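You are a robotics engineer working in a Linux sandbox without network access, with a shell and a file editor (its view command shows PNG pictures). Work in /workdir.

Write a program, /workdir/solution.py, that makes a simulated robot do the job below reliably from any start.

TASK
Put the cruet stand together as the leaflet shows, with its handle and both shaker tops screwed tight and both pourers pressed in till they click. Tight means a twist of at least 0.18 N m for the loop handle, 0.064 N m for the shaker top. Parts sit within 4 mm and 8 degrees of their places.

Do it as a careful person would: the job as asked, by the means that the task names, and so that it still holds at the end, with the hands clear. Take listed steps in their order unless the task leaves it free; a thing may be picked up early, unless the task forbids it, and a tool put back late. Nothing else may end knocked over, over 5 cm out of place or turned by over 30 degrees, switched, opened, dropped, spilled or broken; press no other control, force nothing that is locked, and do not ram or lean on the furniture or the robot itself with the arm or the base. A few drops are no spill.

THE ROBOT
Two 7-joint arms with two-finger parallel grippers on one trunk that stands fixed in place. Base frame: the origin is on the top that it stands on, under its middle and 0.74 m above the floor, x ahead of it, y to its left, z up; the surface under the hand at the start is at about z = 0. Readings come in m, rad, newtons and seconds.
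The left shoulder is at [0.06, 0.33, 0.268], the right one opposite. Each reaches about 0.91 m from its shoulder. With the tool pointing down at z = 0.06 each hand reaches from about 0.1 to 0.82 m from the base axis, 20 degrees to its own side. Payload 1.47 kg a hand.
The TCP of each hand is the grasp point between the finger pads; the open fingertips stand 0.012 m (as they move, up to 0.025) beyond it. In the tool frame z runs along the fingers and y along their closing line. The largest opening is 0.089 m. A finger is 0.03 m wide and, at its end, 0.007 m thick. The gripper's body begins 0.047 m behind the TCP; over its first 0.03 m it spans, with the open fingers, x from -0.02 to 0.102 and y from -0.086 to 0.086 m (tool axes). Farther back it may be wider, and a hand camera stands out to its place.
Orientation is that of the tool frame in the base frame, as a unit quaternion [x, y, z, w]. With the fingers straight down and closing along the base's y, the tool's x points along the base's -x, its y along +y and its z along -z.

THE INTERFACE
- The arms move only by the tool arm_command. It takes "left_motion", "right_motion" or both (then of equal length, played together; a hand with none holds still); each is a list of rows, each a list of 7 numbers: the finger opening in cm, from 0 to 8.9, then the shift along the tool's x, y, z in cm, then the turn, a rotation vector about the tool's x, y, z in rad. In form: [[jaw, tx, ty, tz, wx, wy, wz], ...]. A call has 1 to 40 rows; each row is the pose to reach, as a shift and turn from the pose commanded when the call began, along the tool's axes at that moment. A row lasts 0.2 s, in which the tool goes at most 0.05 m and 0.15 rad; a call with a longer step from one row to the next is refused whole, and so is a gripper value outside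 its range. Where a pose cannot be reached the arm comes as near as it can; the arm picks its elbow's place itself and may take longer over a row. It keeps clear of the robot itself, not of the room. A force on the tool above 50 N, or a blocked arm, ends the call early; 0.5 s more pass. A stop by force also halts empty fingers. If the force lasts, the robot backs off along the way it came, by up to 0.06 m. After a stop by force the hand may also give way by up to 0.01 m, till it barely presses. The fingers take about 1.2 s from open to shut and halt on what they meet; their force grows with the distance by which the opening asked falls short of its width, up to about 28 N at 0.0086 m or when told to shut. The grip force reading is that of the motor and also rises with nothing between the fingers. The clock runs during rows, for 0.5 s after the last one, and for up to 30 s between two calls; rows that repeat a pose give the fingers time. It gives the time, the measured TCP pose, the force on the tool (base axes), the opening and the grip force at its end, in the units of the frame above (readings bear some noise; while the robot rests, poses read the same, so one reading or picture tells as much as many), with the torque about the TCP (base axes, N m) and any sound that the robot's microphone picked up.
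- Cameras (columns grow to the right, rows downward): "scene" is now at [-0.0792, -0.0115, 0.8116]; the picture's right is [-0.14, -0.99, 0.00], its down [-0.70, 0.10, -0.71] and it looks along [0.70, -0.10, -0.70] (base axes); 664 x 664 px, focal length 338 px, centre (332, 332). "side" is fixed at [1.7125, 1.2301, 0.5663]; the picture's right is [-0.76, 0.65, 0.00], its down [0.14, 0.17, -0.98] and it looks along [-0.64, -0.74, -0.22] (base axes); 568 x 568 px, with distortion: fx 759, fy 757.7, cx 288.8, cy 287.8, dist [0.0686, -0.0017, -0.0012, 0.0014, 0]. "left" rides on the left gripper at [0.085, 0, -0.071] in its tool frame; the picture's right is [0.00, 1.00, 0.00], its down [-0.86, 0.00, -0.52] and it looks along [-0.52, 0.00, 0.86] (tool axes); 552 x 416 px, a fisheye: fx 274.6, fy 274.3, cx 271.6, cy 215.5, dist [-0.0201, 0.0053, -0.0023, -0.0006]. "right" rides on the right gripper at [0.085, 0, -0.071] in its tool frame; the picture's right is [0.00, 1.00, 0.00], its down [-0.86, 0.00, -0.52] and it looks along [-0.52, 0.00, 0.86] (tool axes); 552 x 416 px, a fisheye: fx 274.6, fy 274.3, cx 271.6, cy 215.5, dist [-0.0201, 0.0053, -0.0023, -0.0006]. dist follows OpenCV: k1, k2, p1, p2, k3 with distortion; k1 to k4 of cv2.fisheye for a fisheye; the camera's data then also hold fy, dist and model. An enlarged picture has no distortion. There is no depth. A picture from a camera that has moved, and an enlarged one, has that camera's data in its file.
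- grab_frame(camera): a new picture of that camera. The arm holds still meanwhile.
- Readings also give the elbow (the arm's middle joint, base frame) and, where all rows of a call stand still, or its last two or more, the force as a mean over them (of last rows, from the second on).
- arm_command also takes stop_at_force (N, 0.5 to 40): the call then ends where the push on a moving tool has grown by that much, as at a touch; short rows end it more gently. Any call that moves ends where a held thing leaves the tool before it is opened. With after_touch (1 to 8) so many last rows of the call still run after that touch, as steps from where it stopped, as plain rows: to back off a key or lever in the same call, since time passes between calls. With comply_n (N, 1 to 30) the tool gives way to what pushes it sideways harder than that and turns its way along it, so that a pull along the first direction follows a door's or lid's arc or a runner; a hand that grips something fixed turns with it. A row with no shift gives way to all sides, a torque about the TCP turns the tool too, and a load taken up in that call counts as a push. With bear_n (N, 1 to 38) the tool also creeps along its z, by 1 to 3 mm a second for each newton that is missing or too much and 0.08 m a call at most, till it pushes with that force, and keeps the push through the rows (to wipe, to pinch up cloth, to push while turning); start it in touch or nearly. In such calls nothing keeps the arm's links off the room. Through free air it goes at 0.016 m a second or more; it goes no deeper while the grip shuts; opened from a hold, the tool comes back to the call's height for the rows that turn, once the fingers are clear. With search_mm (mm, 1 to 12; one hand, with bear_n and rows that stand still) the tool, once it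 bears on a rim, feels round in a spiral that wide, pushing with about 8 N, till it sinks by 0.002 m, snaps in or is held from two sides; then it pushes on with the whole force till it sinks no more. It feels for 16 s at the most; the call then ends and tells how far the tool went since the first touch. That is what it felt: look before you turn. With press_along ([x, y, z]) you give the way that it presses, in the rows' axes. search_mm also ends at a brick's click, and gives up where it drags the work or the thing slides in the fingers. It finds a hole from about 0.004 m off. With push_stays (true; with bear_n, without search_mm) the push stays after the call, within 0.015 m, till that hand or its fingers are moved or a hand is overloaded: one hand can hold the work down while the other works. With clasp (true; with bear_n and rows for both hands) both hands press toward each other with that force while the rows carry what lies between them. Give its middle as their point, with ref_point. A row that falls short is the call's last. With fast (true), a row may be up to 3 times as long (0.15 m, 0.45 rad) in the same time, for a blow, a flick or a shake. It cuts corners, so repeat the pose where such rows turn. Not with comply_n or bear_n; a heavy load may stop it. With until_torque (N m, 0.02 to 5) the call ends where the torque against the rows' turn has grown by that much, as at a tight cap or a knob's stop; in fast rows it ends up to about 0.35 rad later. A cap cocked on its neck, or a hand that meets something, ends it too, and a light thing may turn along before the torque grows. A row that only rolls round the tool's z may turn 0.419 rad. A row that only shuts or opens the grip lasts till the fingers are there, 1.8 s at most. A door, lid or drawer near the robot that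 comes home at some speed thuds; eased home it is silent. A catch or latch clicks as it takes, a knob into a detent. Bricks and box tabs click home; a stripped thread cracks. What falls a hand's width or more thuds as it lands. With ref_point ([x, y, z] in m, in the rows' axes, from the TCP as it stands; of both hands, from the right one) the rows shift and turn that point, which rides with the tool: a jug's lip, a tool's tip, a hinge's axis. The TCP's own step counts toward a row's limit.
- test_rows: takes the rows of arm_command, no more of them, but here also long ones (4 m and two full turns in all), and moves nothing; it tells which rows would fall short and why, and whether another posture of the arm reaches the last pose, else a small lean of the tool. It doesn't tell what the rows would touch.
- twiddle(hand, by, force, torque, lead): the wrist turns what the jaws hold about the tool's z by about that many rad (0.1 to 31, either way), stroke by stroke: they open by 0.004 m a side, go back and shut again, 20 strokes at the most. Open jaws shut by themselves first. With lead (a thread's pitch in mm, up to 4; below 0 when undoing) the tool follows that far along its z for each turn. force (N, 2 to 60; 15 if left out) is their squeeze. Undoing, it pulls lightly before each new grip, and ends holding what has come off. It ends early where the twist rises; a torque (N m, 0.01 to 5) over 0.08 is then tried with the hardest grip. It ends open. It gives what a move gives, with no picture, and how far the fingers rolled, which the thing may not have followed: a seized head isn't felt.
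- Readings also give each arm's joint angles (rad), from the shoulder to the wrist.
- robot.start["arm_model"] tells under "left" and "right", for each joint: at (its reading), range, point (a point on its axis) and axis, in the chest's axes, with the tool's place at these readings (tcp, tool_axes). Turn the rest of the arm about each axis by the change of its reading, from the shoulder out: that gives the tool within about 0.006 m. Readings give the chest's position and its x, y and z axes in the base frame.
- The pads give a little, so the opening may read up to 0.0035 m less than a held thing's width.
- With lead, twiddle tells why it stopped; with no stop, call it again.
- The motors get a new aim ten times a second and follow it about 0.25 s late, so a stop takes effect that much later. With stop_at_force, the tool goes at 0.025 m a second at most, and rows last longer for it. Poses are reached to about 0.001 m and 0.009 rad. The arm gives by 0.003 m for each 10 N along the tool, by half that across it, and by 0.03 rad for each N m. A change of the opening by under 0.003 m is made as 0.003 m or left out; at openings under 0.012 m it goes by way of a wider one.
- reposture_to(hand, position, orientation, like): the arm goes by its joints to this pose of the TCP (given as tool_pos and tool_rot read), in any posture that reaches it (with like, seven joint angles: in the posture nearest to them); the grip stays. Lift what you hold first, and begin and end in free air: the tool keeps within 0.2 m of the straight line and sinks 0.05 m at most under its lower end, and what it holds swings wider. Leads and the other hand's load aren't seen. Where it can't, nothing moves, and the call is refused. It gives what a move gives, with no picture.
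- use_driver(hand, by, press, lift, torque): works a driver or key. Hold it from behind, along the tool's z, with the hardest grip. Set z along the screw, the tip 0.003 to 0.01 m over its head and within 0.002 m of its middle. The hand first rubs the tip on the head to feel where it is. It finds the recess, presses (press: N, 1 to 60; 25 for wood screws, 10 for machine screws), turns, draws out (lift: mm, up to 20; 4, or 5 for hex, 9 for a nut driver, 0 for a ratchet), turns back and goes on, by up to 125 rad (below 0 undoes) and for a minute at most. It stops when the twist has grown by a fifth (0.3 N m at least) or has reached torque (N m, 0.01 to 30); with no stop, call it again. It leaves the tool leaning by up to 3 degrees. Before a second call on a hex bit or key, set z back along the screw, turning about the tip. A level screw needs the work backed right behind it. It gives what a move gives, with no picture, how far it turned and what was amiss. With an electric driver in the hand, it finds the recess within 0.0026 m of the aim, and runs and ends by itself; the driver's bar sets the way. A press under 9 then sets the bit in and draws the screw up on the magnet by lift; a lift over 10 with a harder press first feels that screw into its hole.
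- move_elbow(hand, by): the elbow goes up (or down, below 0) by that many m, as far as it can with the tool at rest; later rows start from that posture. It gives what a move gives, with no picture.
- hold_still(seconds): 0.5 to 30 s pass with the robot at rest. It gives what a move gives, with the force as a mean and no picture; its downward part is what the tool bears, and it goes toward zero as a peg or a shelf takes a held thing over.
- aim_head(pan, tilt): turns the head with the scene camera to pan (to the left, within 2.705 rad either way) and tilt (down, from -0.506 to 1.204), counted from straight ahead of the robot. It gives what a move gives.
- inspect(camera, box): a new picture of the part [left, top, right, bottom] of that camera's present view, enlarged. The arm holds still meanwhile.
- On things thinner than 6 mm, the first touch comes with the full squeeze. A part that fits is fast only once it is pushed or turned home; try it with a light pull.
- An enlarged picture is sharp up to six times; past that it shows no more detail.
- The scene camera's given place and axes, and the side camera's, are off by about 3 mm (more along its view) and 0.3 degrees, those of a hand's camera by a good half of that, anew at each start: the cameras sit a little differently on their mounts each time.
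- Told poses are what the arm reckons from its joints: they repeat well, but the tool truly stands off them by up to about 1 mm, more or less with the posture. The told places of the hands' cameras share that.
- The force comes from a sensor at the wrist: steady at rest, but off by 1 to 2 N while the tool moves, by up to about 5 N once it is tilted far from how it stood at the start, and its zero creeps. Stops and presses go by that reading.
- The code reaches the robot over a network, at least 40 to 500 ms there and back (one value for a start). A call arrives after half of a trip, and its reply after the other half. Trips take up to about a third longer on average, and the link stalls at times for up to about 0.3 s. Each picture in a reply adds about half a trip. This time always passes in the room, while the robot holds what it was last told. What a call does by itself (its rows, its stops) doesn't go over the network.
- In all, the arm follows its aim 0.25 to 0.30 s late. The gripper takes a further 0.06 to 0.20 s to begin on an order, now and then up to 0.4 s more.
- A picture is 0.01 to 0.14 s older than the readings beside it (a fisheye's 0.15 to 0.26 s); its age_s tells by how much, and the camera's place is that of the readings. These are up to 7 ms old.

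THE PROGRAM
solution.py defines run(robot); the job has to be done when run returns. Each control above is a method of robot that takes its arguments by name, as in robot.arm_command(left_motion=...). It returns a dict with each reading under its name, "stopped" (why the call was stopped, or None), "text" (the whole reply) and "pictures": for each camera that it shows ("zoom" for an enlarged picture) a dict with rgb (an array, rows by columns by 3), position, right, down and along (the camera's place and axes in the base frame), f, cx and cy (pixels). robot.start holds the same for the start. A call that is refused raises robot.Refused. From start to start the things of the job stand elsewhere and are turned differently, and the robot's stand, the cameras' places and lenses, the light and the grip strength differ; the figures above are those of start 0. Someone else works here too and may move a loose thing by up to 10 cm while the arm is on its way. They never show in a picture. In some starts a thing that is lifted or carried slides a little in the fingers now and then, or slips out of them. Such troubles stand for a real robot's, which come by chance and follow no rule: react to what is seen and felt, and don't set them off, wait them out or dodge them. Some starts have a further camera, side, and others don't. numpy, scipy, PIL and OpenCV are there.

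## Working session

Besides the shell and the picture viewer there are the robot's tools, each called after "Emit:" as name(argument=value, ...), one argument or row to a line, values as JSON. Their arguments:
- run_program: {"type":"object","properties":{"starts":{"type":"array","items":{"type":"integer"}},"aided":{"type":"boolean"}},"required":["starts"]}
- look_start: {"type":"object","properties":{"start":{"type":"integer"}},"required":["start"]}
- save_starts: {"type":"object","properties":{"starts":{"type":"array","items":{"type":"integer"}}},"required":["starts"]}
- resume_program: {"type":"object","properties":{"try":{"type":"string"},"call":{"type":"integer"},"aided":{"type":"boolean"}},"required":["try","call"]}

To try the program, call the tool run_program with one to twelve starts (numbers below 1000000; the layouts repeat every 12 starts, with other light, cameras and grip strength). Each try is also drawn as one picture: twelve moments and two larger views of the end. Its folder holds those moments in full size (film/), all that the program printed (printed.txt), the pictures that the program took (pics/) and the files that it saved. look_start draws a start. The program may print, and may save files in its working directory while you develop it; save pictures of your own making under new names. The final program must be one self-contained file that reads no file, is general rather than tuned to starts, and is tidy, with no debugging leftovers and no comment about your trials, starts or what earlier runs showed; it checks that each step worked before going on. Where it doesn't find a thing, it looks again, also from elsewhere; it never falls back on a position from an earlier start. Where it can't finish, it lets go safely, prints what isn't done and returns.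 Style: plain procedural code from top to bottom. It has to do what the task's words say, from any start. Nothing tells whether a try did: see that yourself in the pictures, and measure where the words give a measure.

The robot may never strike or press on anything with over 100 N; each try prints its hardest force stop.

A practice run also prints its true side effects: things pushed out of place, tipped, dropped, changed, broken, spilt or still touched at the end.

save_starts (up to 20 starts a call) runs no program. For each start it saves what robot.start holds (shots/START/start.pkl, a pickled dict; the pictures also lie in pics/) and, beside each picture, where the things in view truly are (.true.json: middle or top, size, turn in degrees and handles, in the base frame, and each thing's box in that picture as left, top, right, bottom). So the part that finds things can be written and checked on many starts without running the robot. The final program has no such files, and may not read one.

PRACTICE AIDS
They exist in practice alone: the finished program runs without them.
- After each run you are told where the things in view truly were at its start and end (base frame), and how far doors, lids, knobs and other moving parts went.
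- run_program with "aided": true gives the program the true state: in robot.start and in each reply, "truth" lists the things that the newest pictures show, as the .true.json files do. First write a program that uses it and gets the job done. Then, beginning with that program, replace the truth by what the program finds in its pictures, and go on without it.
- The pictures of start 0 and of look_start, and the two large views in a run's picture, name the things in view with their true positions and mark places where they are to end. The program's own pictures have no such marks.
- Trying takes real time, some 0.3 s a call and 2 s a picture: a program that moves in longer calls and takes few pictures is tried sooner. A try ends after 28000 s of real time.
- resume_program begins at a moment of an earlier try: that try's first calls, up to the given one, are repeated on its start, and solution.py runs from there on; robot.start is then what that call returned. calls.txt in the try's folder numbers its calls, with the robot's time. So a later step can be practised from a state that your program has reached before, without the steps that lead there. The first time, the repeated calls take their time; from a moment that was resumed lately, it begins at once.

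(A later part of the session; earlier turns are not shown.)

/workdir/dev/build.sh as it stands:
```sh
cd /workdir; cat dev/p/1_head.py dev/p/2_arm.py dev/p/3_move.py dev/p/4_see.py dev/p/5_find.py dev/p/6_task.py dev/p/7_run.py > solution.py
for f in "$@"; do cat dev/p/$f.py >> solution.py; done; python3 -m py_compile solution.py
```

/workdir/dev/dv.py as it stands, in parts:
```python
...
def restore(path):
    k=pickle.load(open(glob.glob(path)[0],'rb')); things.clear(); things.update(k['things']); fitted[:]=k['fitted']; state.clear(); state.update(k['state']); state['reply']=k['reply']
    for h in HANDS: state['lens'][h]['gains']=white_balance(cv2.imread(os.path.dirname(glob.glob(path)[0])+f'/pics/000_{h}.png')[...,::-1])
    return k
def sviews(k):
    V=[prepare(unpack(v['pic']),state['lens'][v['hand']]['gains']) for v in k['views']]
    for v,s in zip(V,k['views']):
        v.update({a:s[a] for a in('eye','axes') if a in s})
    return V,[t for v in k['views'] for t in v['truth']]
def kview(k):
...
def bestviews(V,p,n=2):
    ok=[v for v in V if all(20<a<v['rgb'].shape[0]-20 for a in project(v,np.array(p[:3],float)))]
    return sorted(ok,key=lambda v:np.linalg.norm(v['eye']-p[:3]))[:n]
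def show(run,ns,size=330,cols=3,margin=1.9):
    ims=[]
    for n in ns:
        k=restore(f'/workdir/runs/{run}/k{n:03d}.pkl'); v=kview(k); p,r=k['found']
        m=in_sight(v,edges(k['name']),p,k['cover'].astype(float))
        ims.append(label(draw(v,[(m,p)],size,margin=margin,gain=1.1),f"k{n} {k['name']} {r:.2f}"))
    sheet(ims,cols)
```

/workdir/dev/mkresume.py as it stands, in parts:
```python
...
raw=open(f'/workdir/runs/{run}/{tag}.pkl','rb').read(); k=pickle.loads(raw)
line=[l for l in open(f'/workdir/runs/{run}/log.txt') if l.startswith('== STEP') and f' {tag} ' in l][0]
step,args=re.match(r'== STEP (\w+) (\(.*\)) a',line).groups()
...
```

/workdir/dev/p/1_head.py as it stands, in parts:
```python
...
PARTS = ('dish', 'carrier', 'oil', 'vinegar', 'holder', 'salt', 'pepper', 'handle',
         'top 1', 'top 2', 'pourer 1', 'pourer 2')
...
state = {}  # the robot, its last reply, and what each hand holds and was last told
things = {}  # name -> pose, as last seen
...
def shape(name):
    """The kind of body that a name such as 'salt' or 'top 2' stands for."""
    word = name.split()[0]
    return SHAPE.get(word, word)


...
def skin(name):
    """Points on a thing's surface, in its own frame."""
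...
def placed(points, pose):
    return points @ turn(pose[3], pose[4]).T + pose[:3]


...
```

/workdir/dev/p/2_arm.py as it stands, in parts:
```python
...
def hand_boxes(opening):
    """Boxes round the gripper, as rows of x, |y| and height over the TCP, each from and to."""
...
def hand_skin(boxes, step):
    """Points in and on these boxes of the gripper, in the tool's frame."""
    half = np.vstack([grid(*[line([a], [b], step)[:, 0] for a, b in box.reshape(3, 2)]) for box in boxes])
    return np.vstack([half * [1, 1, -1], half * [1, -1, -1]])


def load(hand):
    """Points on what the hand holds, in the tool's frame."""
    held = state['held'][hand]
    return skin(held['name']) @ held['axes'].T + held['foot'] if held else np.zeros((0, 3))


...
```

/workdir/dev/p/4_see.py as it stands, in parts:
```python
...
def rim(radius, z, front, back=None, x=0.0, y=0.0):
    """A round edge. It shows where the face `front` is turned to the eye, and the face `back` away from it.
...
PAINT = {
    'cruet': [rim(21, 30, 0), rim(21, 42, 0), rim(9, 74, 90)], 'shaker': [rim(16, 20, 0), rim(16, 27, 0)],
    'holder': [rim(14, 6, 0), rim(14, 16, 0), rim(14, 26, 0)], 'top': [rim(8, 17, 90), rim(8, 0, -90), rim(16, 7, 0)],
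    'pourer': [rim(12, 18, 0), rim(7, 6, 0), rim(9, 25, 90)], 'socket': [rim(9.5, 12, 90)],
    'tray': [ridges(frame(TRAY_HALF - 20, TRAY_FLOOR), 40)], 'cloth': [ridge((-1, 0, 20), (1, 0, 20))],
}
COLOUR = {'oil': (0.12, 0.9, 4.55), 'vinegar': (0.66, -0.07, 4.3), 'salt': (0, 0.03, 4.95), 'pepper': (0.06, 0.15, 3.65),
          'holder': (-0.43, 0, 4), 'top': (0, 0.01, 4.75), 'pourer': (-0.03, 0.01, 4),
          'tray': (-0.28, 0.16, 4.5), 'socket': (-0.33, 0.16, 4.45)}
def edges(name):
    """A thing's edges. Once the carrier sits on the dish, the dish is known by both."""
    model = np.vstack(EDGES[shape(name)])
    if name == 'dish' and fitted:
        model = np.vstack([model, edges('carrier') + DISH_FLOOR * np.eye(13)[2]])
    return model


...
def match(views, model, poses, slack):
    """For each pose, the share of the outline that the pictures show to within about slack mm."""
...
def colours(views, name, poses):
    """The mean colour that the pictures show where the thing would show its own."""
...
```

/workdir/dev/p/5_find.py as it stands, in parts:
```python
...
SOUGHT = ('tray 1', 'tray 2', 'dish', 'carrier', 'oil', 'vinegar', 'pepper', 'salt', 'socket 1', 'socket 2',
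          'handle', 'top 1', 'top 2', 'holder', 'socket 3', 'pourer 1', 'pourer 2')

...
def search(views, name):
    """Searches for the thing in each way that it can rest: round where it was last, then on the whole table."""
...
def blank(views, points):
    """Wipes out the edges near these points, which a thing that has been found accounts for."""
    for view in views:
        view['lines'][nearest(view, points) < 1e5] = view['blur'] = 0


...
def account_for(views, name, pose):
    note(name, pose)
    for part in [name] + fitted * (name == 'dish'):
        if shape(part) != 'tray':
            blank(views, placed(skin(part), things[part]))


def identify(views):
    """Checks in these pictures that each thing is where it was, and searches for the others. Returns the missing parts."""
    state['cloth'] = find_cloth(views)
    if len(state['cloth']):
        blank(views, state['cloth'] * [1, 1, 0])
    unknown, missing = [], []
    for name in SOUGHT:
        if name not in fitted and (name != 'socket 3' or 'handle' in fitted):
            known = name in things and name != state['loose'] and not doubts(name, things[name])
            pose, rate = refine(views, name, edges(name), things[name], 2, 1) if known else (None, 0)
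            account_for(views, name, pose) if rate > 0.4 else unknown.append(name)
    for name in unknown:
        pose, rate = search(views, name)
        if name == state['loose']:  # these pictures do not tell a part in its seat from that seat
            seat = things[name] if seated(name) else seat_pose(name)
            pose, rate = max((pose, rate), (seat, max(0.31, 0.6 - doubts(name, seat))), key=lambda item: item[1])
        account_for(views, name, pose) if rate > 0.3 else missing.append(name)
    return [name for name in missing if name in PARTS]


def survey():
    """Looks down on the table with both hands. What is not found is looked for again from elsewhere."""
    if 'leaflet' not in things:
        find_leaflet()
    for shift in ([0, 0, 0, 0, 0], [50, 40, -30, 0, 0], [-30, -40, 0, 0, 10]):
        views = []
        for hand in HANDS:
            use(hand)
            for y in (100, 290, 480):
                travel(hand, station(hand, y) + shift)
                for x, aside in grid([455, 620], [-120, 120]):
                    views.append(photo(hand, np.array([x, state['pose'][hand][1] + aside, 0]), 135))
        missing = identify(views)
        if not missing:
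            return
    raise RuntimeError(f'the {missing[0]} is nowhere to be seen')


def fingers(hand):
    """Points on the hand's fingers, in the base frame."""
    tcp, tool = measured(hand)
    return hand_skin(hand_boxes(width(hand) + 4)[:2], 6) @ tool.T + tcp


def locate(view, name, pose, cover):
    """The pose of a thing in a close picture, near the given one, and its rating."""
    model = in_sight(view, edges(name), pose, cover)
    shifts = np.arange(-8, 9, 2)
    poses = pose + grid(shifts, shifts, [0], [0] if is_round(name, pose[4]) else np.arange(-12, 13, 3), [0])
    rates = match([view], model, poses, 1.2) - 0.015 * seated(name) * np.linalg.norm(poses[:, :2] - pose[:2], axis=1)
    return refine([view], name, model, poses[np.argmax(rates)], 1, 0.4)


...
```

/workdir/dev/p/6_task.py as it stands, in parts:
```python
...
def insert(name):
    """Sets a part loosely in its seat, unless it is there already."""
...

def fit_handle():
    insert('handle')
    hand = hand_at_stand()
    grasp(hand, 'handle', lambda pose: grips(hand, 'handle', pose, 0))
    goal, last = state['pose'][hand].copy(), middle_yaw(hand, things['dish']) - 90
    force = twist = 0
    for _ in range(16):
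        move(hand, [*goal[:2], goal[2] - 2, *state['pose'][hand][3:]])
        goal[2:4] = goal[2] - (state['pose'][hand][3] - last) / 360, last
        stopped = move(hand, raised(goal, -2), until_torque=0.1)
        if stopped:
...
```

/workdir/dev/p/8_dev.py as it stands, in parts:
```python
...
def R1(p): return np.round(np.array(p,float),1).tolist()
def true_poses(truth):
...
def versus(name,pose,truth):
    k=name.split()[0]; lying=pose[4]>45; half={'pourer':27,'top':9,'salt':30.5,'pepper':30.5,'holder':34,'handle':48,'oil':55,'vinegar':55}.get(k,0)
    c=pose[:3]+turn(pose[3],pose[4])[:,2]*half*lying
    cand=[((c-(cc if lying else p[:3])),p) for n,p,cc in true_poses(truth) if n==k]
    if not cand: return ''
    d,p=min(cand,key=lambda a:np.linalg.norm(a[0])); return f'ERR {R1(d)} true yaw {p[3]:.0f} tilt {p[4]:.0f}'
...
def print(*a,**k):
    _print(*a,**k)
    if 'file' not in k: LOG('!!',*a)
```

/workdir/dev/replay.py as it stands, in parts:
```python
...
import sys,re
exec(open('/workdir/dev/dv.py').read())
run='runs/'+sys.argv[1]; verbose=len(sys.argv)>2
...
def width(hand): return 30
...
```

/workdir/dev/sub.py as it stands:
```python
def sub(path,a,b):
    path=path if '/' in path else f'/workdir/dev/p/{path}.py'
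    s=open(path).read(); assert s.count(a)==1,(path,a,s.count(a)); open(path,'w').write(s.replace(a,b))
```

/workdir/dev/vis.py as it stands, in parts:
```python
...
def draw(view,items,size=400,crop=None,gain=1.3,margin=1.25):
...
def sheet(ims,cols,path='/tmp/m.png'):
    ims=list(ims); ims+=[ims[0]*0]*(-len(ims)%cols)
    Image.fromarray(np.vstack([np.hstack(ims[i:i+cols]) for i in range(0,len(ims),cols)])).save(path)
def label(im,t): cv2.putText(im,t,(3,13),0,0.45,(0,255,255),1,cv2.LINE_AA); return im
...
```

View /workdir/start0/pics/000_scene.png

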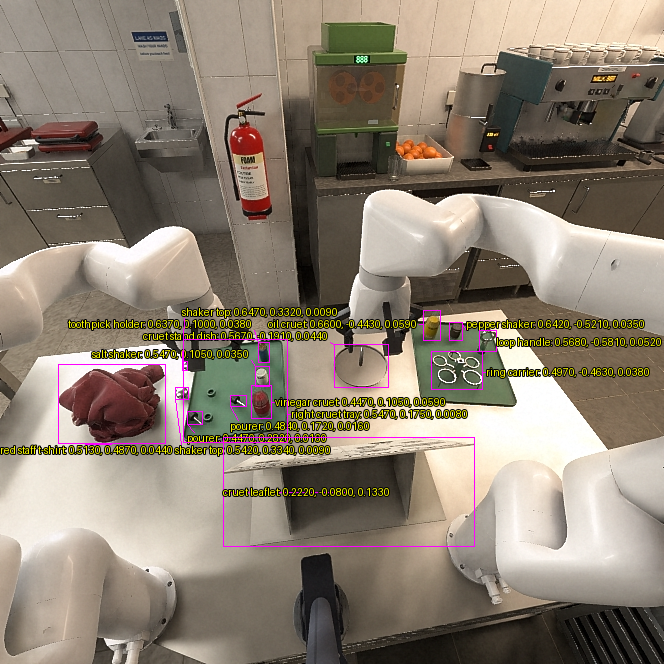

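```bash
cd /workdir && ls runs | tail -30; cat dev/brief.sh; cat dev/vis.py; for s in 60 61 62 63 64 65 66 67; do echo "--- $s"; grep -E "DROP|!!" runs/045_start$s/log.txt | cut -c1-140; done
```

```text
038_start30
038_start34
038_start35
039_start29
039_start30
039_start35
040_start36
040_start37
040_start38
040_start41
040_start42
040_start43
040_start45
040_start47
044_start36
044_start37
044_start39
044_start40
044_start44
044_start46
044_start50
044_start57
045_start60
045_start61
045_start62
045_start63
045_start64
045_start65
045_start66
045_start67
#!/bin/bash
# usage: brief.sh RUN [pattern]
grep -v '^#' /workdir/runs/$1/log.txt | grep -v '^       [a-z]' | sed -e 's/\.0\b//g' -e 's/, /,/g' -e 's/ true yaw/ y/' -e 's/ tilt 0$//' -e 's/^ *//' -e 's/ opening [0-9]*//' | cut -c1-150
import pickle,types,numpy as np,json,glob,cv2,time,sys
from PIL import Image
np.set_printoptions(precision=2,suppress=True,linewidth=220)
import os
for f in os.environ.get('PARTS','1_head 2_arm 3_move 4_see').split(): exec(compile(open(f'/workdir/dev/p/{f}.py').read(),f,'exec'))
def loadpic(path):
    c=json.load(open(path.replace('.png','.json'))); c['rgb']=np.array(Image.open(path).convert('RGB')); return c
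def loadk(path):
    k=pickle.load(open(path,'rb')); k['pic']['rgb']=cv2.imdecode(k['pic']['rgb'],1); return k
def draw(view,items,size=400,crop=None,gain=1.3,margin=1.25):
    pts=[outline(view,m,np.array([p],float)) for m,p in items]
    U=np.concatenate([o[0][0][o[3][0]>0] for o in pts]); V=np.concatenate([o[1][0][o[3][0]>0] for o in pts])
    if crop is None and len(U): crop=((U.min()+U.max())/2,(V.min()+V.max())/2,max(np.ptp(U),np.ptp(V))*margin/2+3)
    if crop is None: crop=(view['cx'],view['cy'],view['cx'])
    k=size/2/crop[2]; M=np.array([[k,0,size/2-k*crop[0]],[0,k,size/2-k*crop[1]]])
    im=np.clip(cv2.warpAffine(view['rgb'].astype(np.float32),M,(size,size),flags=cv2.INTER_CUBIC)*gain,0,255).astype(np.uint8)
    for u,v in zip(U,V): cv2.circle(im,(int(16*(k*u+M[0,2])),int(16*(k*v+M[1,2]))),16,(255,0,255),-1,cv2.LINE_AA,4)
    return im
def sheet(ims,cols,path='/tmp/m.png'):
    ims=list(ims); ims+=[ims[0]*0]*(-len(ims)%cols)
    Image.fromarray(np.vstack([np.hstack(ims[i:i+cols]) for i in range(0,len(ims),cols)])).save(path)
def label(im,t): cv2.putText(im,t,(3,13),0,0.45,(0,255,255),1,cv2.LINE_AA); return im
NAMES={'cruet stand dish':'dish','ring carrier':'carrier','oil cruet':'oil','vinegar cruet':'vinegar','salt shaker':'salt','pepper shaker':'pepper','toothpick holder':'holder','loop handle':'handle','pourer':'pourer','shaker top':'top'}
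def true_poses(truth):
    out=[]
    for t in truth:
        n=NAMES.get(t['name'])
        if not n: continue
        c=np.array(t['centre'])*1000; L=t['size'][2]*1000
        p=np.array([*(c-turn(t['yaw'],t['tilt'])@[0,0,L/2]),t['yaw'],t['tilt']])
        if t['tilt']<10: p=np.array([c[0],c[1],t['foot_top_z'][0]*1000,t['yaw'],0])
        if n=='handle' and t['tilt']<10: p[3]+=90
        if n=='carrier': p[:3]+=turn(t['yaw'],0)@[0,8.55,0]
        if not any(n==m and np.linalg.norm(c-d)<12 for m,_,d in out): out.append((n,p,c))
    return out
--- 60
!! Mishap: the handle has slipped out of the fingers.
!! Mishap: the handle is not where it should be.
!! Mishap: the handle is not where it should be.
!! Mishap: the handle is not where it should be.
!! Mishap: the handle is not where it should be.
!! Mishap: the handle is not where it should be.
!! Not done: screwing on the handle; setting in the holder; setting in the pepper; setting in the salt; screwing on top 1; screwing on top 2
--- 61
   DROP handle 0.54 [485.9, -103.7, 23.6, 151.2, 0.2]
!! Mishap: the handle was dropped.
   DROP pepper 0.13 [567.1, -164.4, 44.1, 170.0, 0.0]
!! Mishap: the pepper was dropped.
   DROP salt 0.41 [557.9, 264.5, 35.8, 180.0, 0.1]
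!! Mishap: the salt was dropped.
!! Mishap: there is no room to take the salt.
!! Mishap: there is no room to take the salt.
!! Mishap: there is no room to take the salt.
!! Mishap: there is no room to take the salt.
!! Mishap: there is no room to take the salt.
!! Not done: setting in the salt; screwing on top 1; screwing on top 2; setting in the oil; setting in the vinegar; pressing in pourer 1; pr
--- 62
   DROP pepper 0.88 [446.5, -104.5, 160.8, -22.0, 0.2]
!! Mishap: the pepper was dropped.
   DROP top 1 0.71 [571.1, 46.1, 36.1, 66.5, 0.0]
!! Mishap: the top 1 was dropped.
!! Mishap: the top 1 lies the other way up.
!! Mishap: there is no room to take the top 1.
!! Mishap: there is no room to take the top 1.
!! Mishap: there is no room to take the top 1.
!! Mishap: there is no room to take the top 1.
!! Not done: screwing on top 1; screwing on top 2; setting in the oil; setting in the vinegar; pressing in pourer 1; pressing in pourer 2.
--- 63
   DROP handle 0.61 [519.2, -282.5, 35.4, -60.0, 0.2]
!! Mishap: the handle was dropped.
!! Mishap: the handle is not where it should be.
!! Mishap: the handle is not where it should be.
   DROP holder 0.51 [565.6, 41.6, 35.9, -140.0, 0.1]
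!! Mishap: the holder was dropped.
!! Mishap: the holder is not where it should be.
!! Mishap: the holder is nowhere to be seen.
!! Mishap: the holder is nowhere to be seen.
!! Mishap: the holder is nowhere to be seen.
!! Mishap: the holder is nowhere to be seen.
!! Not done: setting in the holder; setting in the pepper; setting in the salt; screwing on top 1; screwing on top 2; setting in the oil; se
--- 64
   DROP handle 0.79 [513.4, -162.8, 35.7, -103.9, 0.1]
!! Mishap: the handle was dropped.
!! Mishap: the handle is not where it should be.
!! Mishap: the handle is not where it should be.
!! Mishap: the handle is not where it should be.
!! Mishap: the handle is not where it should be.
!! Mishap: the handle is not where it should be.
!! Not done: screwing on the handle; setting in the holder; setting in the pepper; setting in the salt; screwing on top 1; screwing on top 2
--- 65
   DROP handle 0.74 [520.0, -199.2, 35.8, 120.2, 0.0]
!! Mishap: the handle was dropped.
!! Mishap: the handle is not where it should be.
   DROP holder 0.73 [533.2, 7.7, 36.2, 168.5, 0.3]
!! Mishap: the holder was dropped.
!! Mishap: the holder is not where it should be.
   DROP pepper 0.58 [438.4, -271.6, 88.2, -106.4, 0.1]
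!! Mishap: the pepper was dropped.
   DROP salt 0.18 [565.8, 90.8, 24.3, 160.0, 0.0]
!! Mishap: the salt was dropped.
   DROP top 1 0.51 [561.1, 109.7, 23.9, 51.6, 0.3]
!! Mishap: the top 1 was dropped.
   DROP top 2 0.49 [579.5, 26.5, 43.5, 109.9, 0.2]
!! Mishap: the top 2 was dropped.
!! Mishap: the top 2 lies the other way up.
!! Mishap: there is no room to take the top 2.
!! Mishap: there is no room to take the top 2.
!! Mishap: there is no room to take the top 2.
!! Mishap: there is no room to take the top 2.
!! Not done: screwing on top 2; setting in the oil; setting in the vinegar; pressing in pourer 1; pressing in pourer 2.
--- 66
   DROP handle 0.54 [506.3, -207.7, 35.7, 55.6, 0.1]
!! Mishap: the handle was dropped.
   DROP pepper 0.76 [429.7, -83.5, 54.7, 0.2, 0.1]
!! Mishap: the pepper was dropped.
   DROP top 2 0.43 [549.3, 223.1, 36.1, -88.8, 0.1]
!! Mishap: the top 2 was dropped.
   DROP vinegar 0.43 [376.8, 157.9, 36.3, 170.0, 0.0]
!! Mishap: the vinegar was dropped.
   DROP pourer 1 0.34 [472.1, 226.1, 46.9, -122.2, 90.0]
!! Mishap: the pourer 1 was dropped.
!! The cruet stand is together.
--- 67
   DROP handle 0.91 [500.4, 36.3, 105.6, -57.6, 0.2]
!! Mishap: the handle was dropped.
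!! Mishap: the handle is not where it should be.
!! Mishap: there is no room to take the handle.
!! Mishap: there is no room to take the handle.
!! Mishap: there is no room to take the handle.
!! Mishap: there is no room to take the handle.
!! Not done: screwing on the handle; setting in the holder; setting in the pepper; setting in the salt; screwing on top 1; screwing on top 2
```

```bash
cd /workdir && python3 - <<'E'
exec(open('/workdir/dev/sub.py').read())
sub('5_find',"(name != 'socket 3' or 'handle' in fitted)","(name != 'socket 3' or name in things)")
sub('6_task',"""def fit_handle():
    insert('handle')""","""def fit_handle():
    things.setdefault('socket 3', things['handle'] * [1, 1, 1, 0, 0])  # the one in which the handle stands
    insert('handle')""")
E
cat > /tmp/u.py <<'E'
exec(open('/workdir/dev/dv.py').read())
cv2.setNumThreads(1)
run,nm=sys.argv[1].split(':'); 
L=open(f'runs/{run}/log.txt').read()
import re
i=L.rindex('DROP '+nm) if 'DROP '+nm in L else L.index('left the tool')-150
xy=eval(re.search(r'\[.*?\]',L[i:]).group(0))[:2] if run!='045_start60' else [505,-122]
f=f'runs/{run}/'+re.search(r'SURVEY (s\d+)',L[i:]).group(1)+'.pkl'
h0=pickle.load(open(f'runs/{run}/'+re.search(r'STEP fit_handle \(\) (a\d+)',L).group(1)+'.pkl','rb'))['things']['handle']
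k=restore(f); V,T=sviews(k); things[nm][:2]=xy; things.setdefault('socket 3',h0*[1,1,1,0,0])
_s=search_among
def search_among(views,name,places,rests,step):
    t=time.process_time(); p,r=_s(views,name,places,rests,step); print(run,name,len(places),len(rests),p is not None and R1(p),round(r,2),round(time.process_time()-t),p is not None and versus(name,p,T)); return p,r
print(identify(V), nm, versus(nm,things[nm],T))
E
printf '%s\n' 045_start60:handle 045_start63:holder 045_start64:handle 045_start67:handle 045_start63:handle 045_start65:handle 045_start65:holder | xargs -P2 -I{} sh -c 'python3 /tmp/u.py {} > "/tmp/u_{}.txt" 2>&1'; cat /tmp/u_045*.txt | cut -c1-150
```

```text
045_start60 handle 3320 1 [513.2, -174.0, 0.0, -1.9, 0.0] 0.28 2 ERR [-32.6, -44.5, -6.6] true yaw -168 tilt 58
045_start60 handle 3320 1 [514.3, -184.8, -4.8, 100.1, 70.5] 0.29 3 ERR [0.3, -2.2, -20.8] true yaw -168 tilt 58
045_start60 handle 1946 17 [513.9, -180.7, 4.0, 99.8, 63.0] 0.33 20 ERR [0.7, -0.5, -6.2] true yaw -168 tilt 58
045_start60 handle 32093 1 [365.2, -556.5, 4.0, 108.0, 0.0] 0.38 11 ERR [-180.6, -427.0, -2.6] true yaw -168 tilt 58
045_start60 handle 32093 1 [389.1, 213.2, 17.0, 76.5, 99.0] 0.33 14 ERR [-105.8, 397.3, -22.5] true yaw -168 tilt 58
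['handle'] handle ERR [-40.3, 8.8, -2.6] true yaw -168 tilt 58
[] handle ERR [55.3, -4.5, -8.2] true yaw 25 tilt 95
045_start63 holder 3312 1 [676.2, 63.5, 4.0, 0.0, 0.0] 0.08 2 ERR [121.9, 80.0, -5.8] true yaw 100 tilt 47
045_start63 holder 3312 1 [557.5, 38.6, 7.0, 259.1, 75.8] 0.25 4 ERR [1.3, -1.8, -17.6] true yaw 100 tilt 47
045_start63 holder 2273 17 [556.3, 32.4, 10.4, 255.0, 46.5] 0.36 21 ERR [-0.1, 0.6, 0.8] true yaw 100 tilt 47
045_start63 holder 32517 1 [539.8, -582.2, 4.0, 0.0, 0.0] 0.23 2 ERR [-14.6, -565.8, -5.8] true yaw 100 tilt 47
045_start63 holder 32517 1 [355.1, -586.8, 15.4, 289.1, 84.8] 0.41 13 ERR [-183.8, -626.8, -14.5] true yaw 100 tilt 47
[] holder ERR [-0.1, 0.6, 0.8] true yaw 100 tilt 47
045_start64 handle 3317 1 [512.0, -156.0, 0.0, 175.5, 0.0] 0.27 2 ERR [-28.2, -44.4, -11.3] true yaw -161 tilt 47
045_start64 handle 3317 1 [526.5, -88.3, 24.7, 243.8, 105.8] 0.17 3 ERR [-1.0, -6.8, -32.4] true yaw -161 tilt 47
045_start64 handle 1605 17 [517.9, -164.9, 17.0, 103.5, 54.0] 0.23 17 ERR [1.8, -4.2, 1.2] true yaw -161 tilt 47
045_start64 handle 32168 1 [364.5, -557.0, 4.0, 108.8, 0.0] 0.44 13 ERR [-175.7, -445.4, -7.3] true yaw -161 tilt 47
045_start64 handle 32168 1 [473.0, 305.4, 12.6, 201.0, 93.8] 0.33 14 ERR [-78.7, 411.3, -34.5] true yaw -161 tilt 47
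[] handle ERR [-175.7, -445.4, -7.3] true yaw -161 tilt 47
045_start65 handle 3321 1 [516.8, -185.2, 0.0, 121.5, 0.0] 0.5 2 ERR [-0.2, 0.8, 0.0] true yaw -59 tilt 0
045_start65 handle 3321 1 [565.7, -338.3, 8.6, 168.8, 93.8] 0.2 3 ERR [1.8, -143.0, -42.5] true yaw -59 tilt 0
045_start65 handle 1117 17 [512.8, -174.0, -5.1, 306.0, 8.2] 0.4 12 ERR [-4.2, 12.0, -5.1] true yaw -59 tilt 0
[] handle ERR [-0.2, 0.8, 0.0] true yaw -59 tilt 0
045_start65 holder 3321 1 [530.2, 17.2, 0.0, 0.0, 0.0] 0.28 2 ERR [0.2, 0.2, 0.0] true yaw -179 tilt 0
045_start65 holder 3321 1 [432.3, 33.5, 23.9, 100.9, 102.0] 0.32 3 ERR [-103.9, 49.2, -17.2] true yaw -179 tilt 0
045_start65 holder 2717 17 [431.0, 33.7, 18.0, 97.9, 90.0] 0.31 29 ERR [-103.6, 50.4, -16.0] true yaw -179 tilt 0
045_start65 holder 33219 1 [530.2, 17.2, 0.0, 0.0, 0.0] 0.28 2 ERR [0.2, 0.2, 0.0] true yaw -179 tilt 0
045_start65 holder 33219 1 [397.6, 281.2, 4.1, 289.1, 61.5] 0.36 14 ERR [-122.6, 236.0, -13.7] true yaw -179 tilt 0
[] holder ERR [-103.9, 49.2, -17.2] true yaw -179 tilt 0
045_start67 handle 3317 1 [435.0, -70.8, 4.0, 267.8, 0.0] 0.24 2 ERR [-58.2, -71.5, -4.3] true yaw -95 tilt 88
045_start67 handle 3317 1 [536.3, -50.0, 8.0, 176.2, 93.0] 0.57 3 ERR [-0.5, 0.2, -4.5] true yaw -95 tilt 88
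045_start67 handle 2655 17 [497.5, 7.5, 38.1, 237.0, 117.8] 0.57 29 ERR [-14.6, 18.9, 5.8] true yaw -95 tilt 88
[] handle ERR [-0.5, 0.2, -4.5] true yaw -95 tilt 88
```

```bash
cd /workdir && cat > /tmp/v.py <<'E'
exec(open('/workdir/dev/dv.py').read())
import re
def sv(run,nm,last=True):
    L=open(f'runs/{run}/log.txt').read()
    i=L.rindex('DROP '+nm) if 'DROP '+nm in L else L.index('left the tool')-150
    k=restore(f'runs/{run}/'+re.search(r'SURVEY (s\d+)',L[i:]).group(1)+'.pkl'); return sviews(k)
ims=[]
for run,nm,p in [('045_start64','handle',[364.5,-557,4,108.8,0]),('045_start64','handle',[517.9,-164.9,17,103.5,54]),('045_start65','holder',[530.2,17.2,0,0,0]),('045_start65','holder',[432.3,33.5,23.9,100.9,102]),('045_start63','holder',[355.1,-586.8,15.4,289.1,84.8]),('045_start67','handle',[536.3,-50,8,176.2,93])]:
    V,T=sv(run,nm)
    for v in bestviews(V,p,2): ims.append(label(draw(v,[(edges(nm),p)],300,margin=3.2,gain=1.1),run+nm))
sheet(ims,4)
E
python3 /tmp/v.py
```

```text
(no output)
```

View /tmp/m.png

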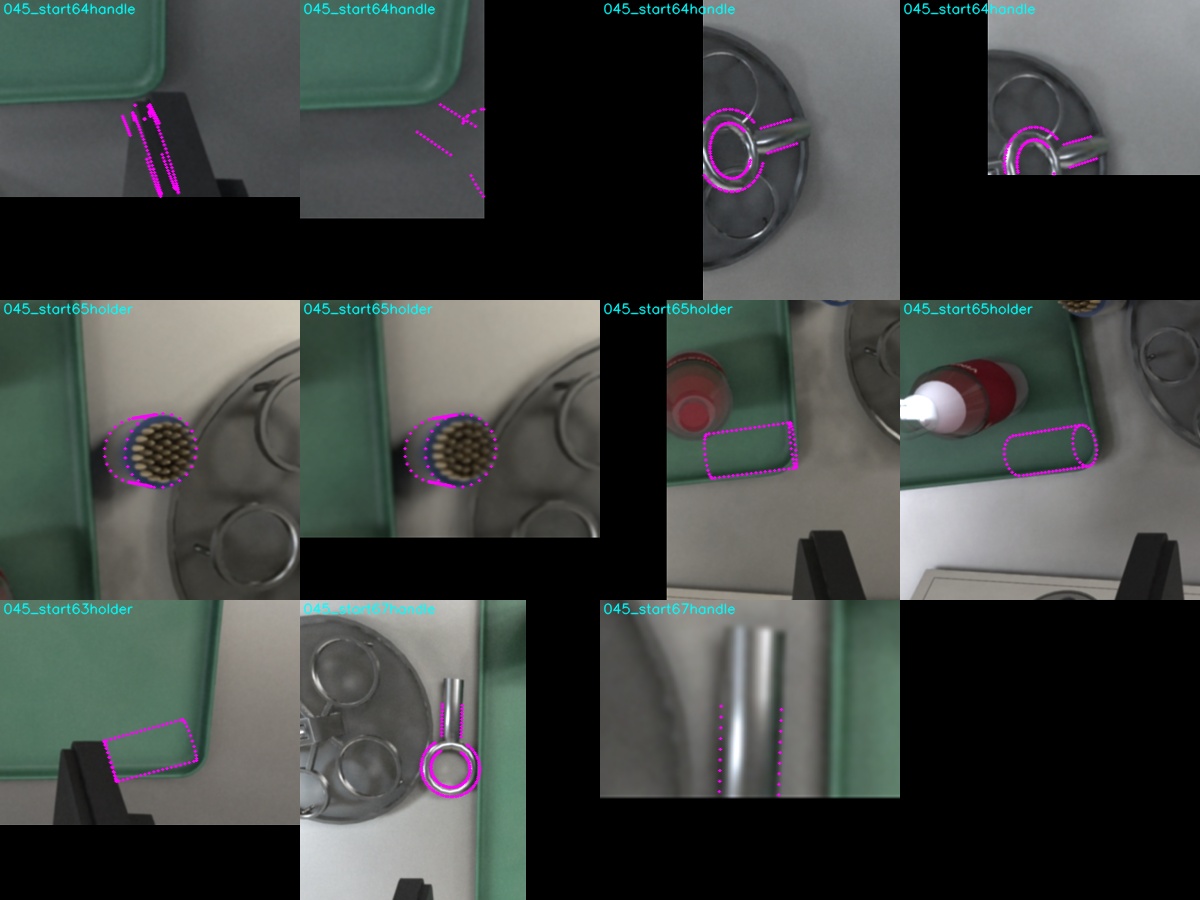

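```bash
cd /workdir && ls runs/*/s0*.pkl | wc -l; ls runs/*/s001.pkl runs/*/s002.pkl 2>/dev/null | tr '\n' ' '; cat > /tmp/hc.py <<'E'
exec(open('/workdir/dev/dv.py').read())
fs=sorted(glob.glob('runs/04[045]_*/s002.pkl'))+sorted(glob.glob('runs/03[89]_*/s002.pkl'))
ims=[]
for f in fs:
    k=restore(f); V,T=sviews(k)
    p=[p for n,p,c in true_poses(T) if n=='holder'][0]; p[4]=0
    out=[]
    for paint in ([rim(4,68,90),rim(7,68,90)],[rim(11,58,0),rim(11,64,0)],[rim(14,40,0),rim(14,46,0)],[rim(14,6,0),rim(14,16,0),rim(14,26,0)]):
        PAINT['holder']=paint; out.append(colours(V,'holder',p[None])[0])
    print(f[5:16],*out, round(match(V,edges('holder'),p[None],1)[0],2))
    v=[v for v in bestviews(V,p,6)][-1]; ims.append(draw(v,[(edges('holder')[::40],p)],150,margin=2,gain=1.1))
sheet(ims[:24],8)
E
python3 /tmp/hc.py
```

```text
223
runs/029_start0/s002.pkl runs/029_start3/s002.pkl runs/029_start4/s002.pkl runs/029_start7/s002.pkl runs/032_start0/s002.pkl runs/032_start4/s002.pkl runs/032_start7/s002.pkl runs/034_start1/s002.pkl runs/034_start10/s002.pkl runs/034_start11/s002.pkl runs/034_start2/s002.pkl runs/034_start3/s002.pkl runs/034_start5/s002.pkl runs/034_start6/s002.pkl runs/034_start8/s002.pkl runs/034_start9/s002.pkl runs/037_start25/s002.pkl runs/037_start27/s002.pkl runs/037_start28/s002.pkl runs/037_start30/s002.pkl runs/037_start31/s002.pkl runs/037_start32/s002.pkl runs/037_start34/s002.pkl runs/037_start35/s002.pkl runs/038_start25/s002.pkl runs/038_start30/s002.pkl runs/038_start34/s002.pkl runs/038_start35/s002.pkl runs/039_start29/s002.pkl runs/039_start30/s002.pkl runs/039_start35/s002.pkl runs/040_start36/s002.pkl runs/040_start37/s002.pkl runs/040_start38/s002.pkl runs/040_start41/s002.pkl runs/040_start42/s002.pkl runs/040_start43/s002.pkl runs/040_start45/s002.pkl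 runs/040_start47/s002.pkl runs/044_start36/s002.pkl runs/044_start37/s002.pkl runs/044_start39/s002.pkl runs/044_start40/s002.pkl runs/044_start44/s002.pkl runs/044_start46/s002.pkl runs/044_start50/s002.pkl runs/044_start57/s002.pkl runs/045_start60/s002.pkl runs/045_start61/s002.pkl runs/045_start62/s002.pkl runs/045_start63/s002.pkl runs/045_start64/s002.pkl runs/045_start65/s002.pkl runs/045_start66/s002.pkl runs/045_start67/s002.pkl 040_start36 [0.12 0.28 4.1 ] [0.1  0.25 4.46] [-0.44 -0.17  4.11] [-0.46  0.05  4.05] 0.4
040_start37 [0.11 0.01 4.26] [ 0.12 -0.03  4.56] [-0.32 -0.4   4.29] [-0.33 -0.22  4.24] 0.41
040_start38 [0.15 0.31 3.95] [0.04 0.13 4.16] [-0.43 -0.1   4.05] [-0.41  0.06  3.96] 0.19
040_start41 [0.16 0.28 4.19] [0.12 0.25 4.43] [-0.43 -0.13  4.2 ] [-0.43  0.06  4.12] 0.5
040_start42 [0.16 0.25 4.28] [0.13 0.24 4.66] [-0.41 -0.2   4.29] [-0.42 -0.01  4.11] 0.52
040_start43 [0.17 0.34 4.04] [0.12 0.23 4.42] [-0.39 -0.12  4.17] [-0.4   0.06  4.06] 0.43
040_start45 [0.14 0.32 3.76] [0.02 0.06 4.05] [-0.46 -0.11  3.89] [-0.44  0.06  3.81] 0.2
040_start47 [0.12 0.29 4.24] [0.12 0.29 4.55] [-0.43 -0.15  4.25] [-0.44  0.02  4.08] 0.46
044_start36 [0.13 0.28 4.1 ] [0.1  0.25 4.41] [-0.44 -0.16  4.12] [-0.45  0.06  4.05] 0.4
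044_start37 [0.1  0.   4.26] [ 0.08 -0.    4.5 ] [-0.31 -0.42  4.29] [-0.33 -0.23  4.24] 0.41
044_start39 [0.14 0.3  4.04] [0.04 0.12 4.29] [-0.43 -0.12  4.09] [-0.43  0.04  4.01] 0.3
044_start40 [0.04 0.27 4.22] [0.13 0.31 4.37] [-0.32 -0.18  4.15] [-0.43  0.02  4.13] 0.25
044_start44 [0.13 0.24 4.22] [0.12 0.24 4.46] [-0.41 -0.17  4.17] [-0.44  0.01  4.11] 0.38
044_start46 [0.16 0.29 4.13] [0.09 0.2  4.43] [-0.42 -0.13  4.23] [-0.42  0.06  4.17] 0.36
044_start50 [0.14 0.27 4.14] [0.14 0.28 4.35] [-0.37 -0.14  4.18] [-0.42  0.05  4.1 ] 0.36
044_start57 [0.13 0.27 4.2 ] [0.13 0.29 4.45] [-0.42 -0.18  4.22] [-0.44  0.02  4.17] 0.49
045_start60 [0.13 0.27 4.26] [0.05 0.16 4.29] [-0.4  -0.05  4.21] [-0.4   0.09  4.09] 0.18
045_start61 [0.17 0.32 3.96] [0.07 0.11 4.29] [-0.41 -0.09  4.14] [-0.4   0.07  4.01] 0.32
045_start62 [0.14 0.26 4.16] [0.12 0.28 4.46] [-0.43 -0.14  4.23] [-0.44  0.05  4.17] 0.48
045_start63 [0.14 0.28 4.03] [0.13 0.29 4.37] [-0.42 -0.16  4.15] [-0.43  0.03  4.08] 0.56
045_start64 [0.13 0.28 4.17] [0.08 0.24 4.4 ] [-0.43 -0.14  4.25] [-0.45  0.04  4.17] 0.35
045_start65 [0.15 0.32 4.04] [0.07 0.16 4.25] [-0.44 -0.11  4.06] [-0.43  0.07  3.99] 0.34
045_start66 [0.13 0.28 4.36] [0.06 0.17 4.6 ] [-0.38 -0.14  4.39] [-0.39  0.04  4.18] 0.25
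045_start67 [0.14 0.28 4.06] [0.11 0.23 4.52] [-0.39 -0.18  4.2 ] [-0.44  0.03  4.11] 0.44
038_start25 [0.14 0.28 4.11] [0.11 0.2  4.29] [-0.39 -0.09  4.18] [-0.4   0.07  4.11] 0.36
038_start30 [0.11 0.28 4.18] [0.01 0.09 4.33] [-0.39 -0.14  4.36] [-0.42  0.02  4.23] 0.29
038_start34 [0.11 0.27 4.05] [0.1  0.23 4.23] [-0.39 -0.15  4.02] [-0.45  0.03  3.99] 0.27
038_start35 [0.13 0.29 4.36] [0.11 0.29 4.82] [-0.41 -0.2   4.56] [-0.43 -0.01  4.4 ] 0.53
039_start29 [0.13 0.29 4.07] [0.14 0.32 4.21] [-0.39 -0.15  3.99] [-0.43  0.05  3.94] 0.53
039_start30 [0.1  0.28 4.19] [0.02 0.09 4.42] [-0.38 -0.14  4.36] [-0.42  0.01  4.24] 0.27
039_start35 [0.14 0.29 4.33] [0.11 0.31 4.76] [-0.41 -0.21  4.56] [-0.43 -0.02  4.39] 0.54
```

View /tmp/m.png

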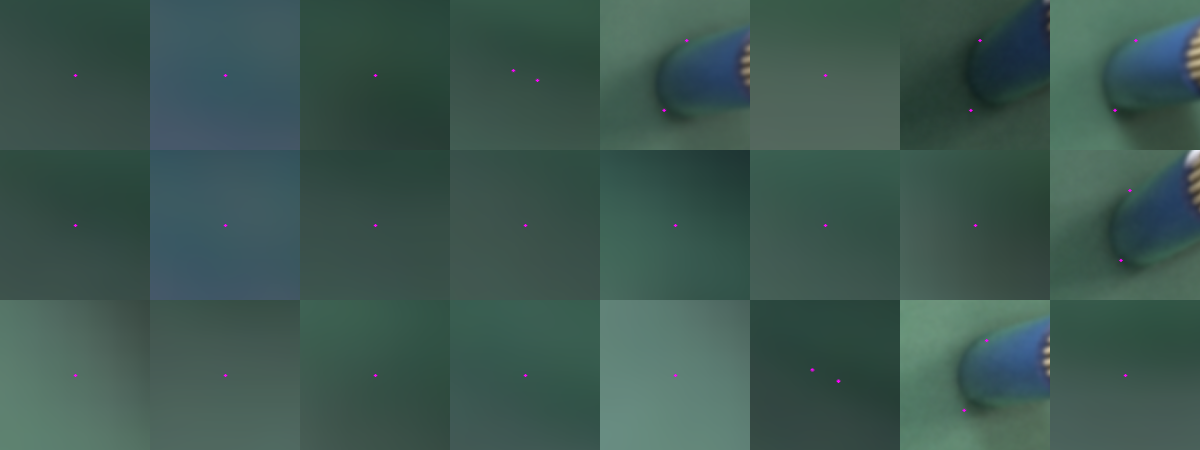

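```bash
cd /workdir && python3 - <<'E'
exec(open('/workdir/dev/sub.py').read())
sub('4_see',"'holder': [rim(14, 6, 0), rim(14, 16, 0), rim(14, 26, 0)]","'holder': [rim(6, 68, 90), rim(11, 58, 0), rim(11, 64, 0)]")
sub('4_see',"'holder': (-0.43, 0, 4)","'holder': (0.13, 0.25, 4.25)")
sub('5_find',"""        if shape(part) != 'tray':
            blank(views, placed(skin(part), things[part]))""","""        blank(views, placed(skin(part), things[part]))""")
sub('5_find',"""state['pose'][hand][1] + aside, 0]), 135))
""","""state['pose'][hand][1] + aside, 0]), 135))
                    blank(views[-1:], fingers(hand))
""")
# move fingers() before survey
s=open('dev/p/5_find.py').read()
i=s.index('def fingers(hand):'); j=s.index('def locate(')
f=s[i:j]; s=s[:i]+s[j:]; s=s.replace('def survey():',f+'def survey():'); open('dev/p/5_find.py','w').write(s)
s=open('dev/dv.py').read()
s=s.replace("""    return V,[t for v in k['views']""","""        L=state['lens'][s['hand']]; tool=v['axes']@L['axes'].T; tcp=v['eye']-tool@L['eye']
        if 'eye' in s: blank([v],hand_skin(hand_boxes(width(s['hand'])+4)[:2],6)@tool.T+tcp)
    return V,[t for v in k['views']""")
open('dev/dv.py','w').write(s)
E
cat > /tmp/w.py <<'E'
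exec(open('/workdir/dev/dv.py').read())
import re
run,nm='045_start64','handle'
L=open(f'runs/{run}/log.txt').read(); i=L.rindex('DROP '+nm)
k=restore(f'runs/{run}/'+re.search(r'SURVEY (s\d+)',L[i:]).group(1)+'.pkl'); V,T=sviews(k)
for n in things:
    if n!='handle' and n!='leaflet': blank(V,placed(skin(n),things[n]))
ims=[]
for v in [V[i] for i in (0,1,4,5,12,13,16,17,20,21,22,23)]:
    im=v['rgb'].copy(); m=cv2.dilate(np.linalg.norm(v['lines'],axis=2),np.ones((2,2))); im[m>0.4]=(255,0,255); ims.append(cv2.resize(im,(300,300),interpolation=cv2.INTER_AREA))
sheet(ims,4)
E
python3 /tmp/w.py
```

```text
(no output)
```

View /tmp/m.png

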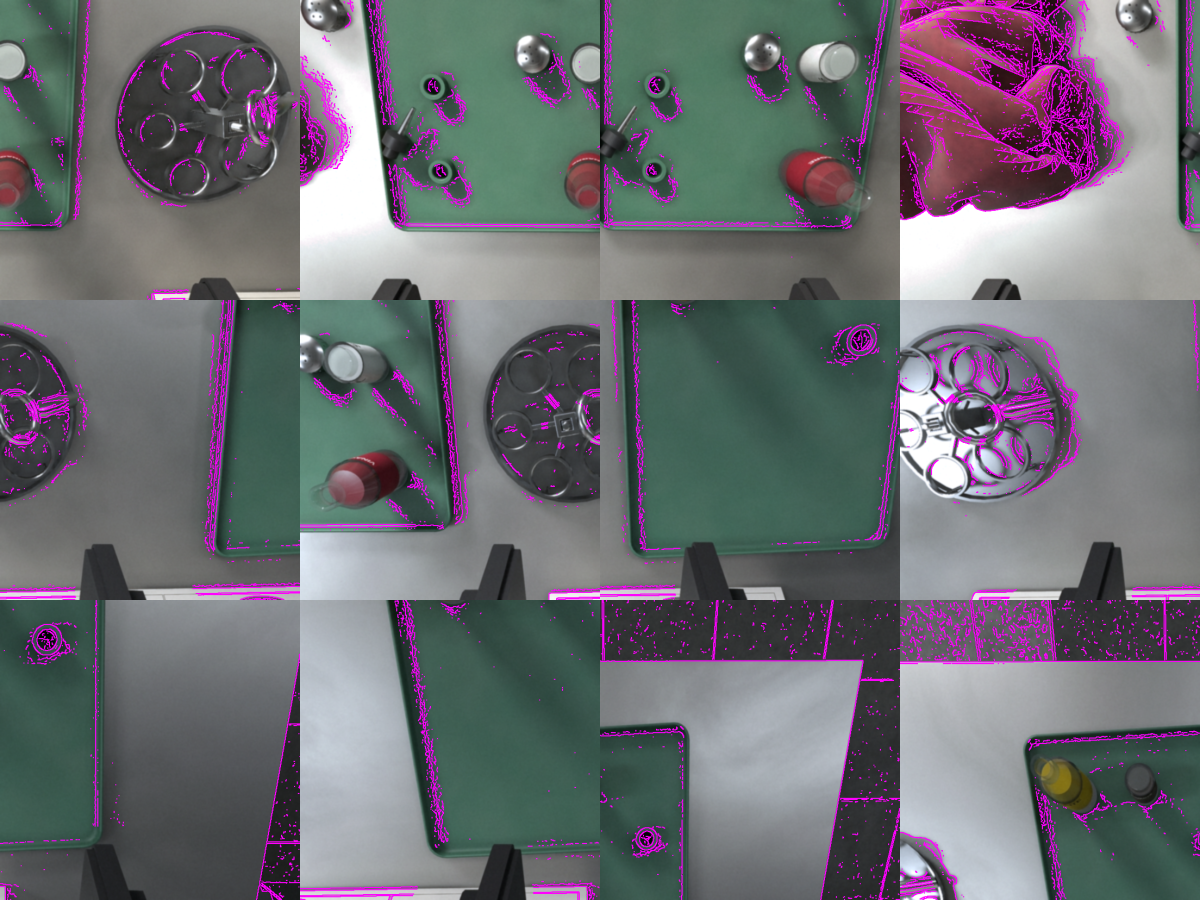

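```bash
cd /workdir && cat > dev/reg2.py <<'E'
"""reruns identify on a saved survey; prints for each search the rating found and the best false one"""
import sys
exec(open('/workdir/dev/dv.py').read())
cv2.setNumThreads(1)
f=sys.argv[1]; k=restore(f); V,T=sviews(k); rates={}; false={}
def err(n,p):
    v=versus(n,p,T); return np.linalg.norm(eval(v[4:v.index(']')+1])) if v else 0
_r=rating
def rating(views,name,poses,slack):
    r=_r(views,name,poses,slack)
    if len(poses)==8: false[name]=max([false.get(name,-1)]+[a for a,p in zip(r,poses) if err(name,p)>12])
    return r
_s=search
def search(views,name):
    p,r=_s(views,name); rates[name]=r; return p,r
missing=identify(V)
print(f[5:16],missing,' '.join(f'{n[:3]}{n[-1]*(" " in n)} {100*r:.0f}/{100*false[n]:.0f}' for n,r in rates.items() if n in PARTS),[f'{n}:{err(n,p):.0f}' for n,p in things.items() if n not in fitted and err(n,p)>5])
E
time (ls runs/04[045]_*/s002.pkl | xargs -P2 -n1 python3 dev/reg2.py)
```

```text
040_start36 [] dis 86/16 car 86/45 oil 71/26 vin 62/3 pep 77/59 sal 74/20 han 54/-100 top1 77/23 top2 73/23 hol 56/11 pou1 63/23 pou2 56/22 []
040_start37 [] dis 85/18 car 85/39 oil 56/23 vin 59/14 pep 67/50 sal 69/27 han 51/39 top1 68/31 top2 57/29 hol 48/45 pou1 64/30 pou2 59/30 []
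040_start41 [] dis 88/21 car 89/43 oil 74/30 vin 66/0 pep 79/60 sal 79/24 han 61/31 top1 77/14 top2 63/16 hol 55/31 pou1 64/30 pou2 54/17 []
040_start38 [] dis 83/14 car 82/40 oil 59/6 vin 40/16 pep 74/40 sal 54/23 han 54/24 top1 53/19 top2 57/19 hol 36/25 pou1 42/19 pou2 35/17 []
040_start42 [] dis 83/17 car 80/35 oil 62/23 vin 59/12 pep 68/58 sal 79/32 han 46/41 top1 74/27 top2 67/28 hol 56/18 pou1 61/31 pou2 50/31 []
040_start43 [] dis 90/16 car 88/43 oil 67/32 vin 68/12 pep 74/62 sal 79/27 han 50/49 top1 78/31 top2 64/31 hol 59/23 pou1 70/34 pou2 58/28 []
040_start45 [] dis 83/15 car 86/33 oil 58/18 vin 54/-5 pep 70/57 sal 70/20 han 52/40 top1 58/21 top2 56/21 hol 44/39 pou1 57/21 pou2 51/19 []
040_start47 [] dis 83/21 car 81/36 oil 69/22 vin 58/11 pep 71/48 sal 69/22 han 51/22 top1 64/22 top2 61/22 hol 47/43 pou1 60/33 pou2 45/33 []
044_start36 [] dis 87/17 car 88/45 oil 73/26 vin 62/1 pep 77/59 sal 74/20 han 54/-100 top1 75/22 top2 72/22 hol 56/11 pou1 60/21 pou2 54/21 []
044_start37 [] dis 84/19 car 83/38 oil 56/14 vin 50/16 pep 66/44 sal 65/25 han 51/42 top1 58/28 top2 53/28 hol 50/43 pou1 61/30 pou2 47/30 []
044_start39 [] dis 91/24 car 81/38 oil 68/30 vin 66/1 pep 73/62 sal 77/23 han 58/24 top1 68/22 top2 62/22 hol 60/10 pou1 65/23 pou2 56/22 []
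044_start40 [] dis 77/17 car 86/37 oil 55/15 vin 51/0 pep 63/49 sal 64/23 han 44/39 top1 77/22 top2 59/22 hol 45/26 pou1 52/21 pou2 44/21 ['pourer 2:5']
Still running in the background as job /tmp/bash_jobs.1000/d608dc0a2a53 (pid 16049).
```

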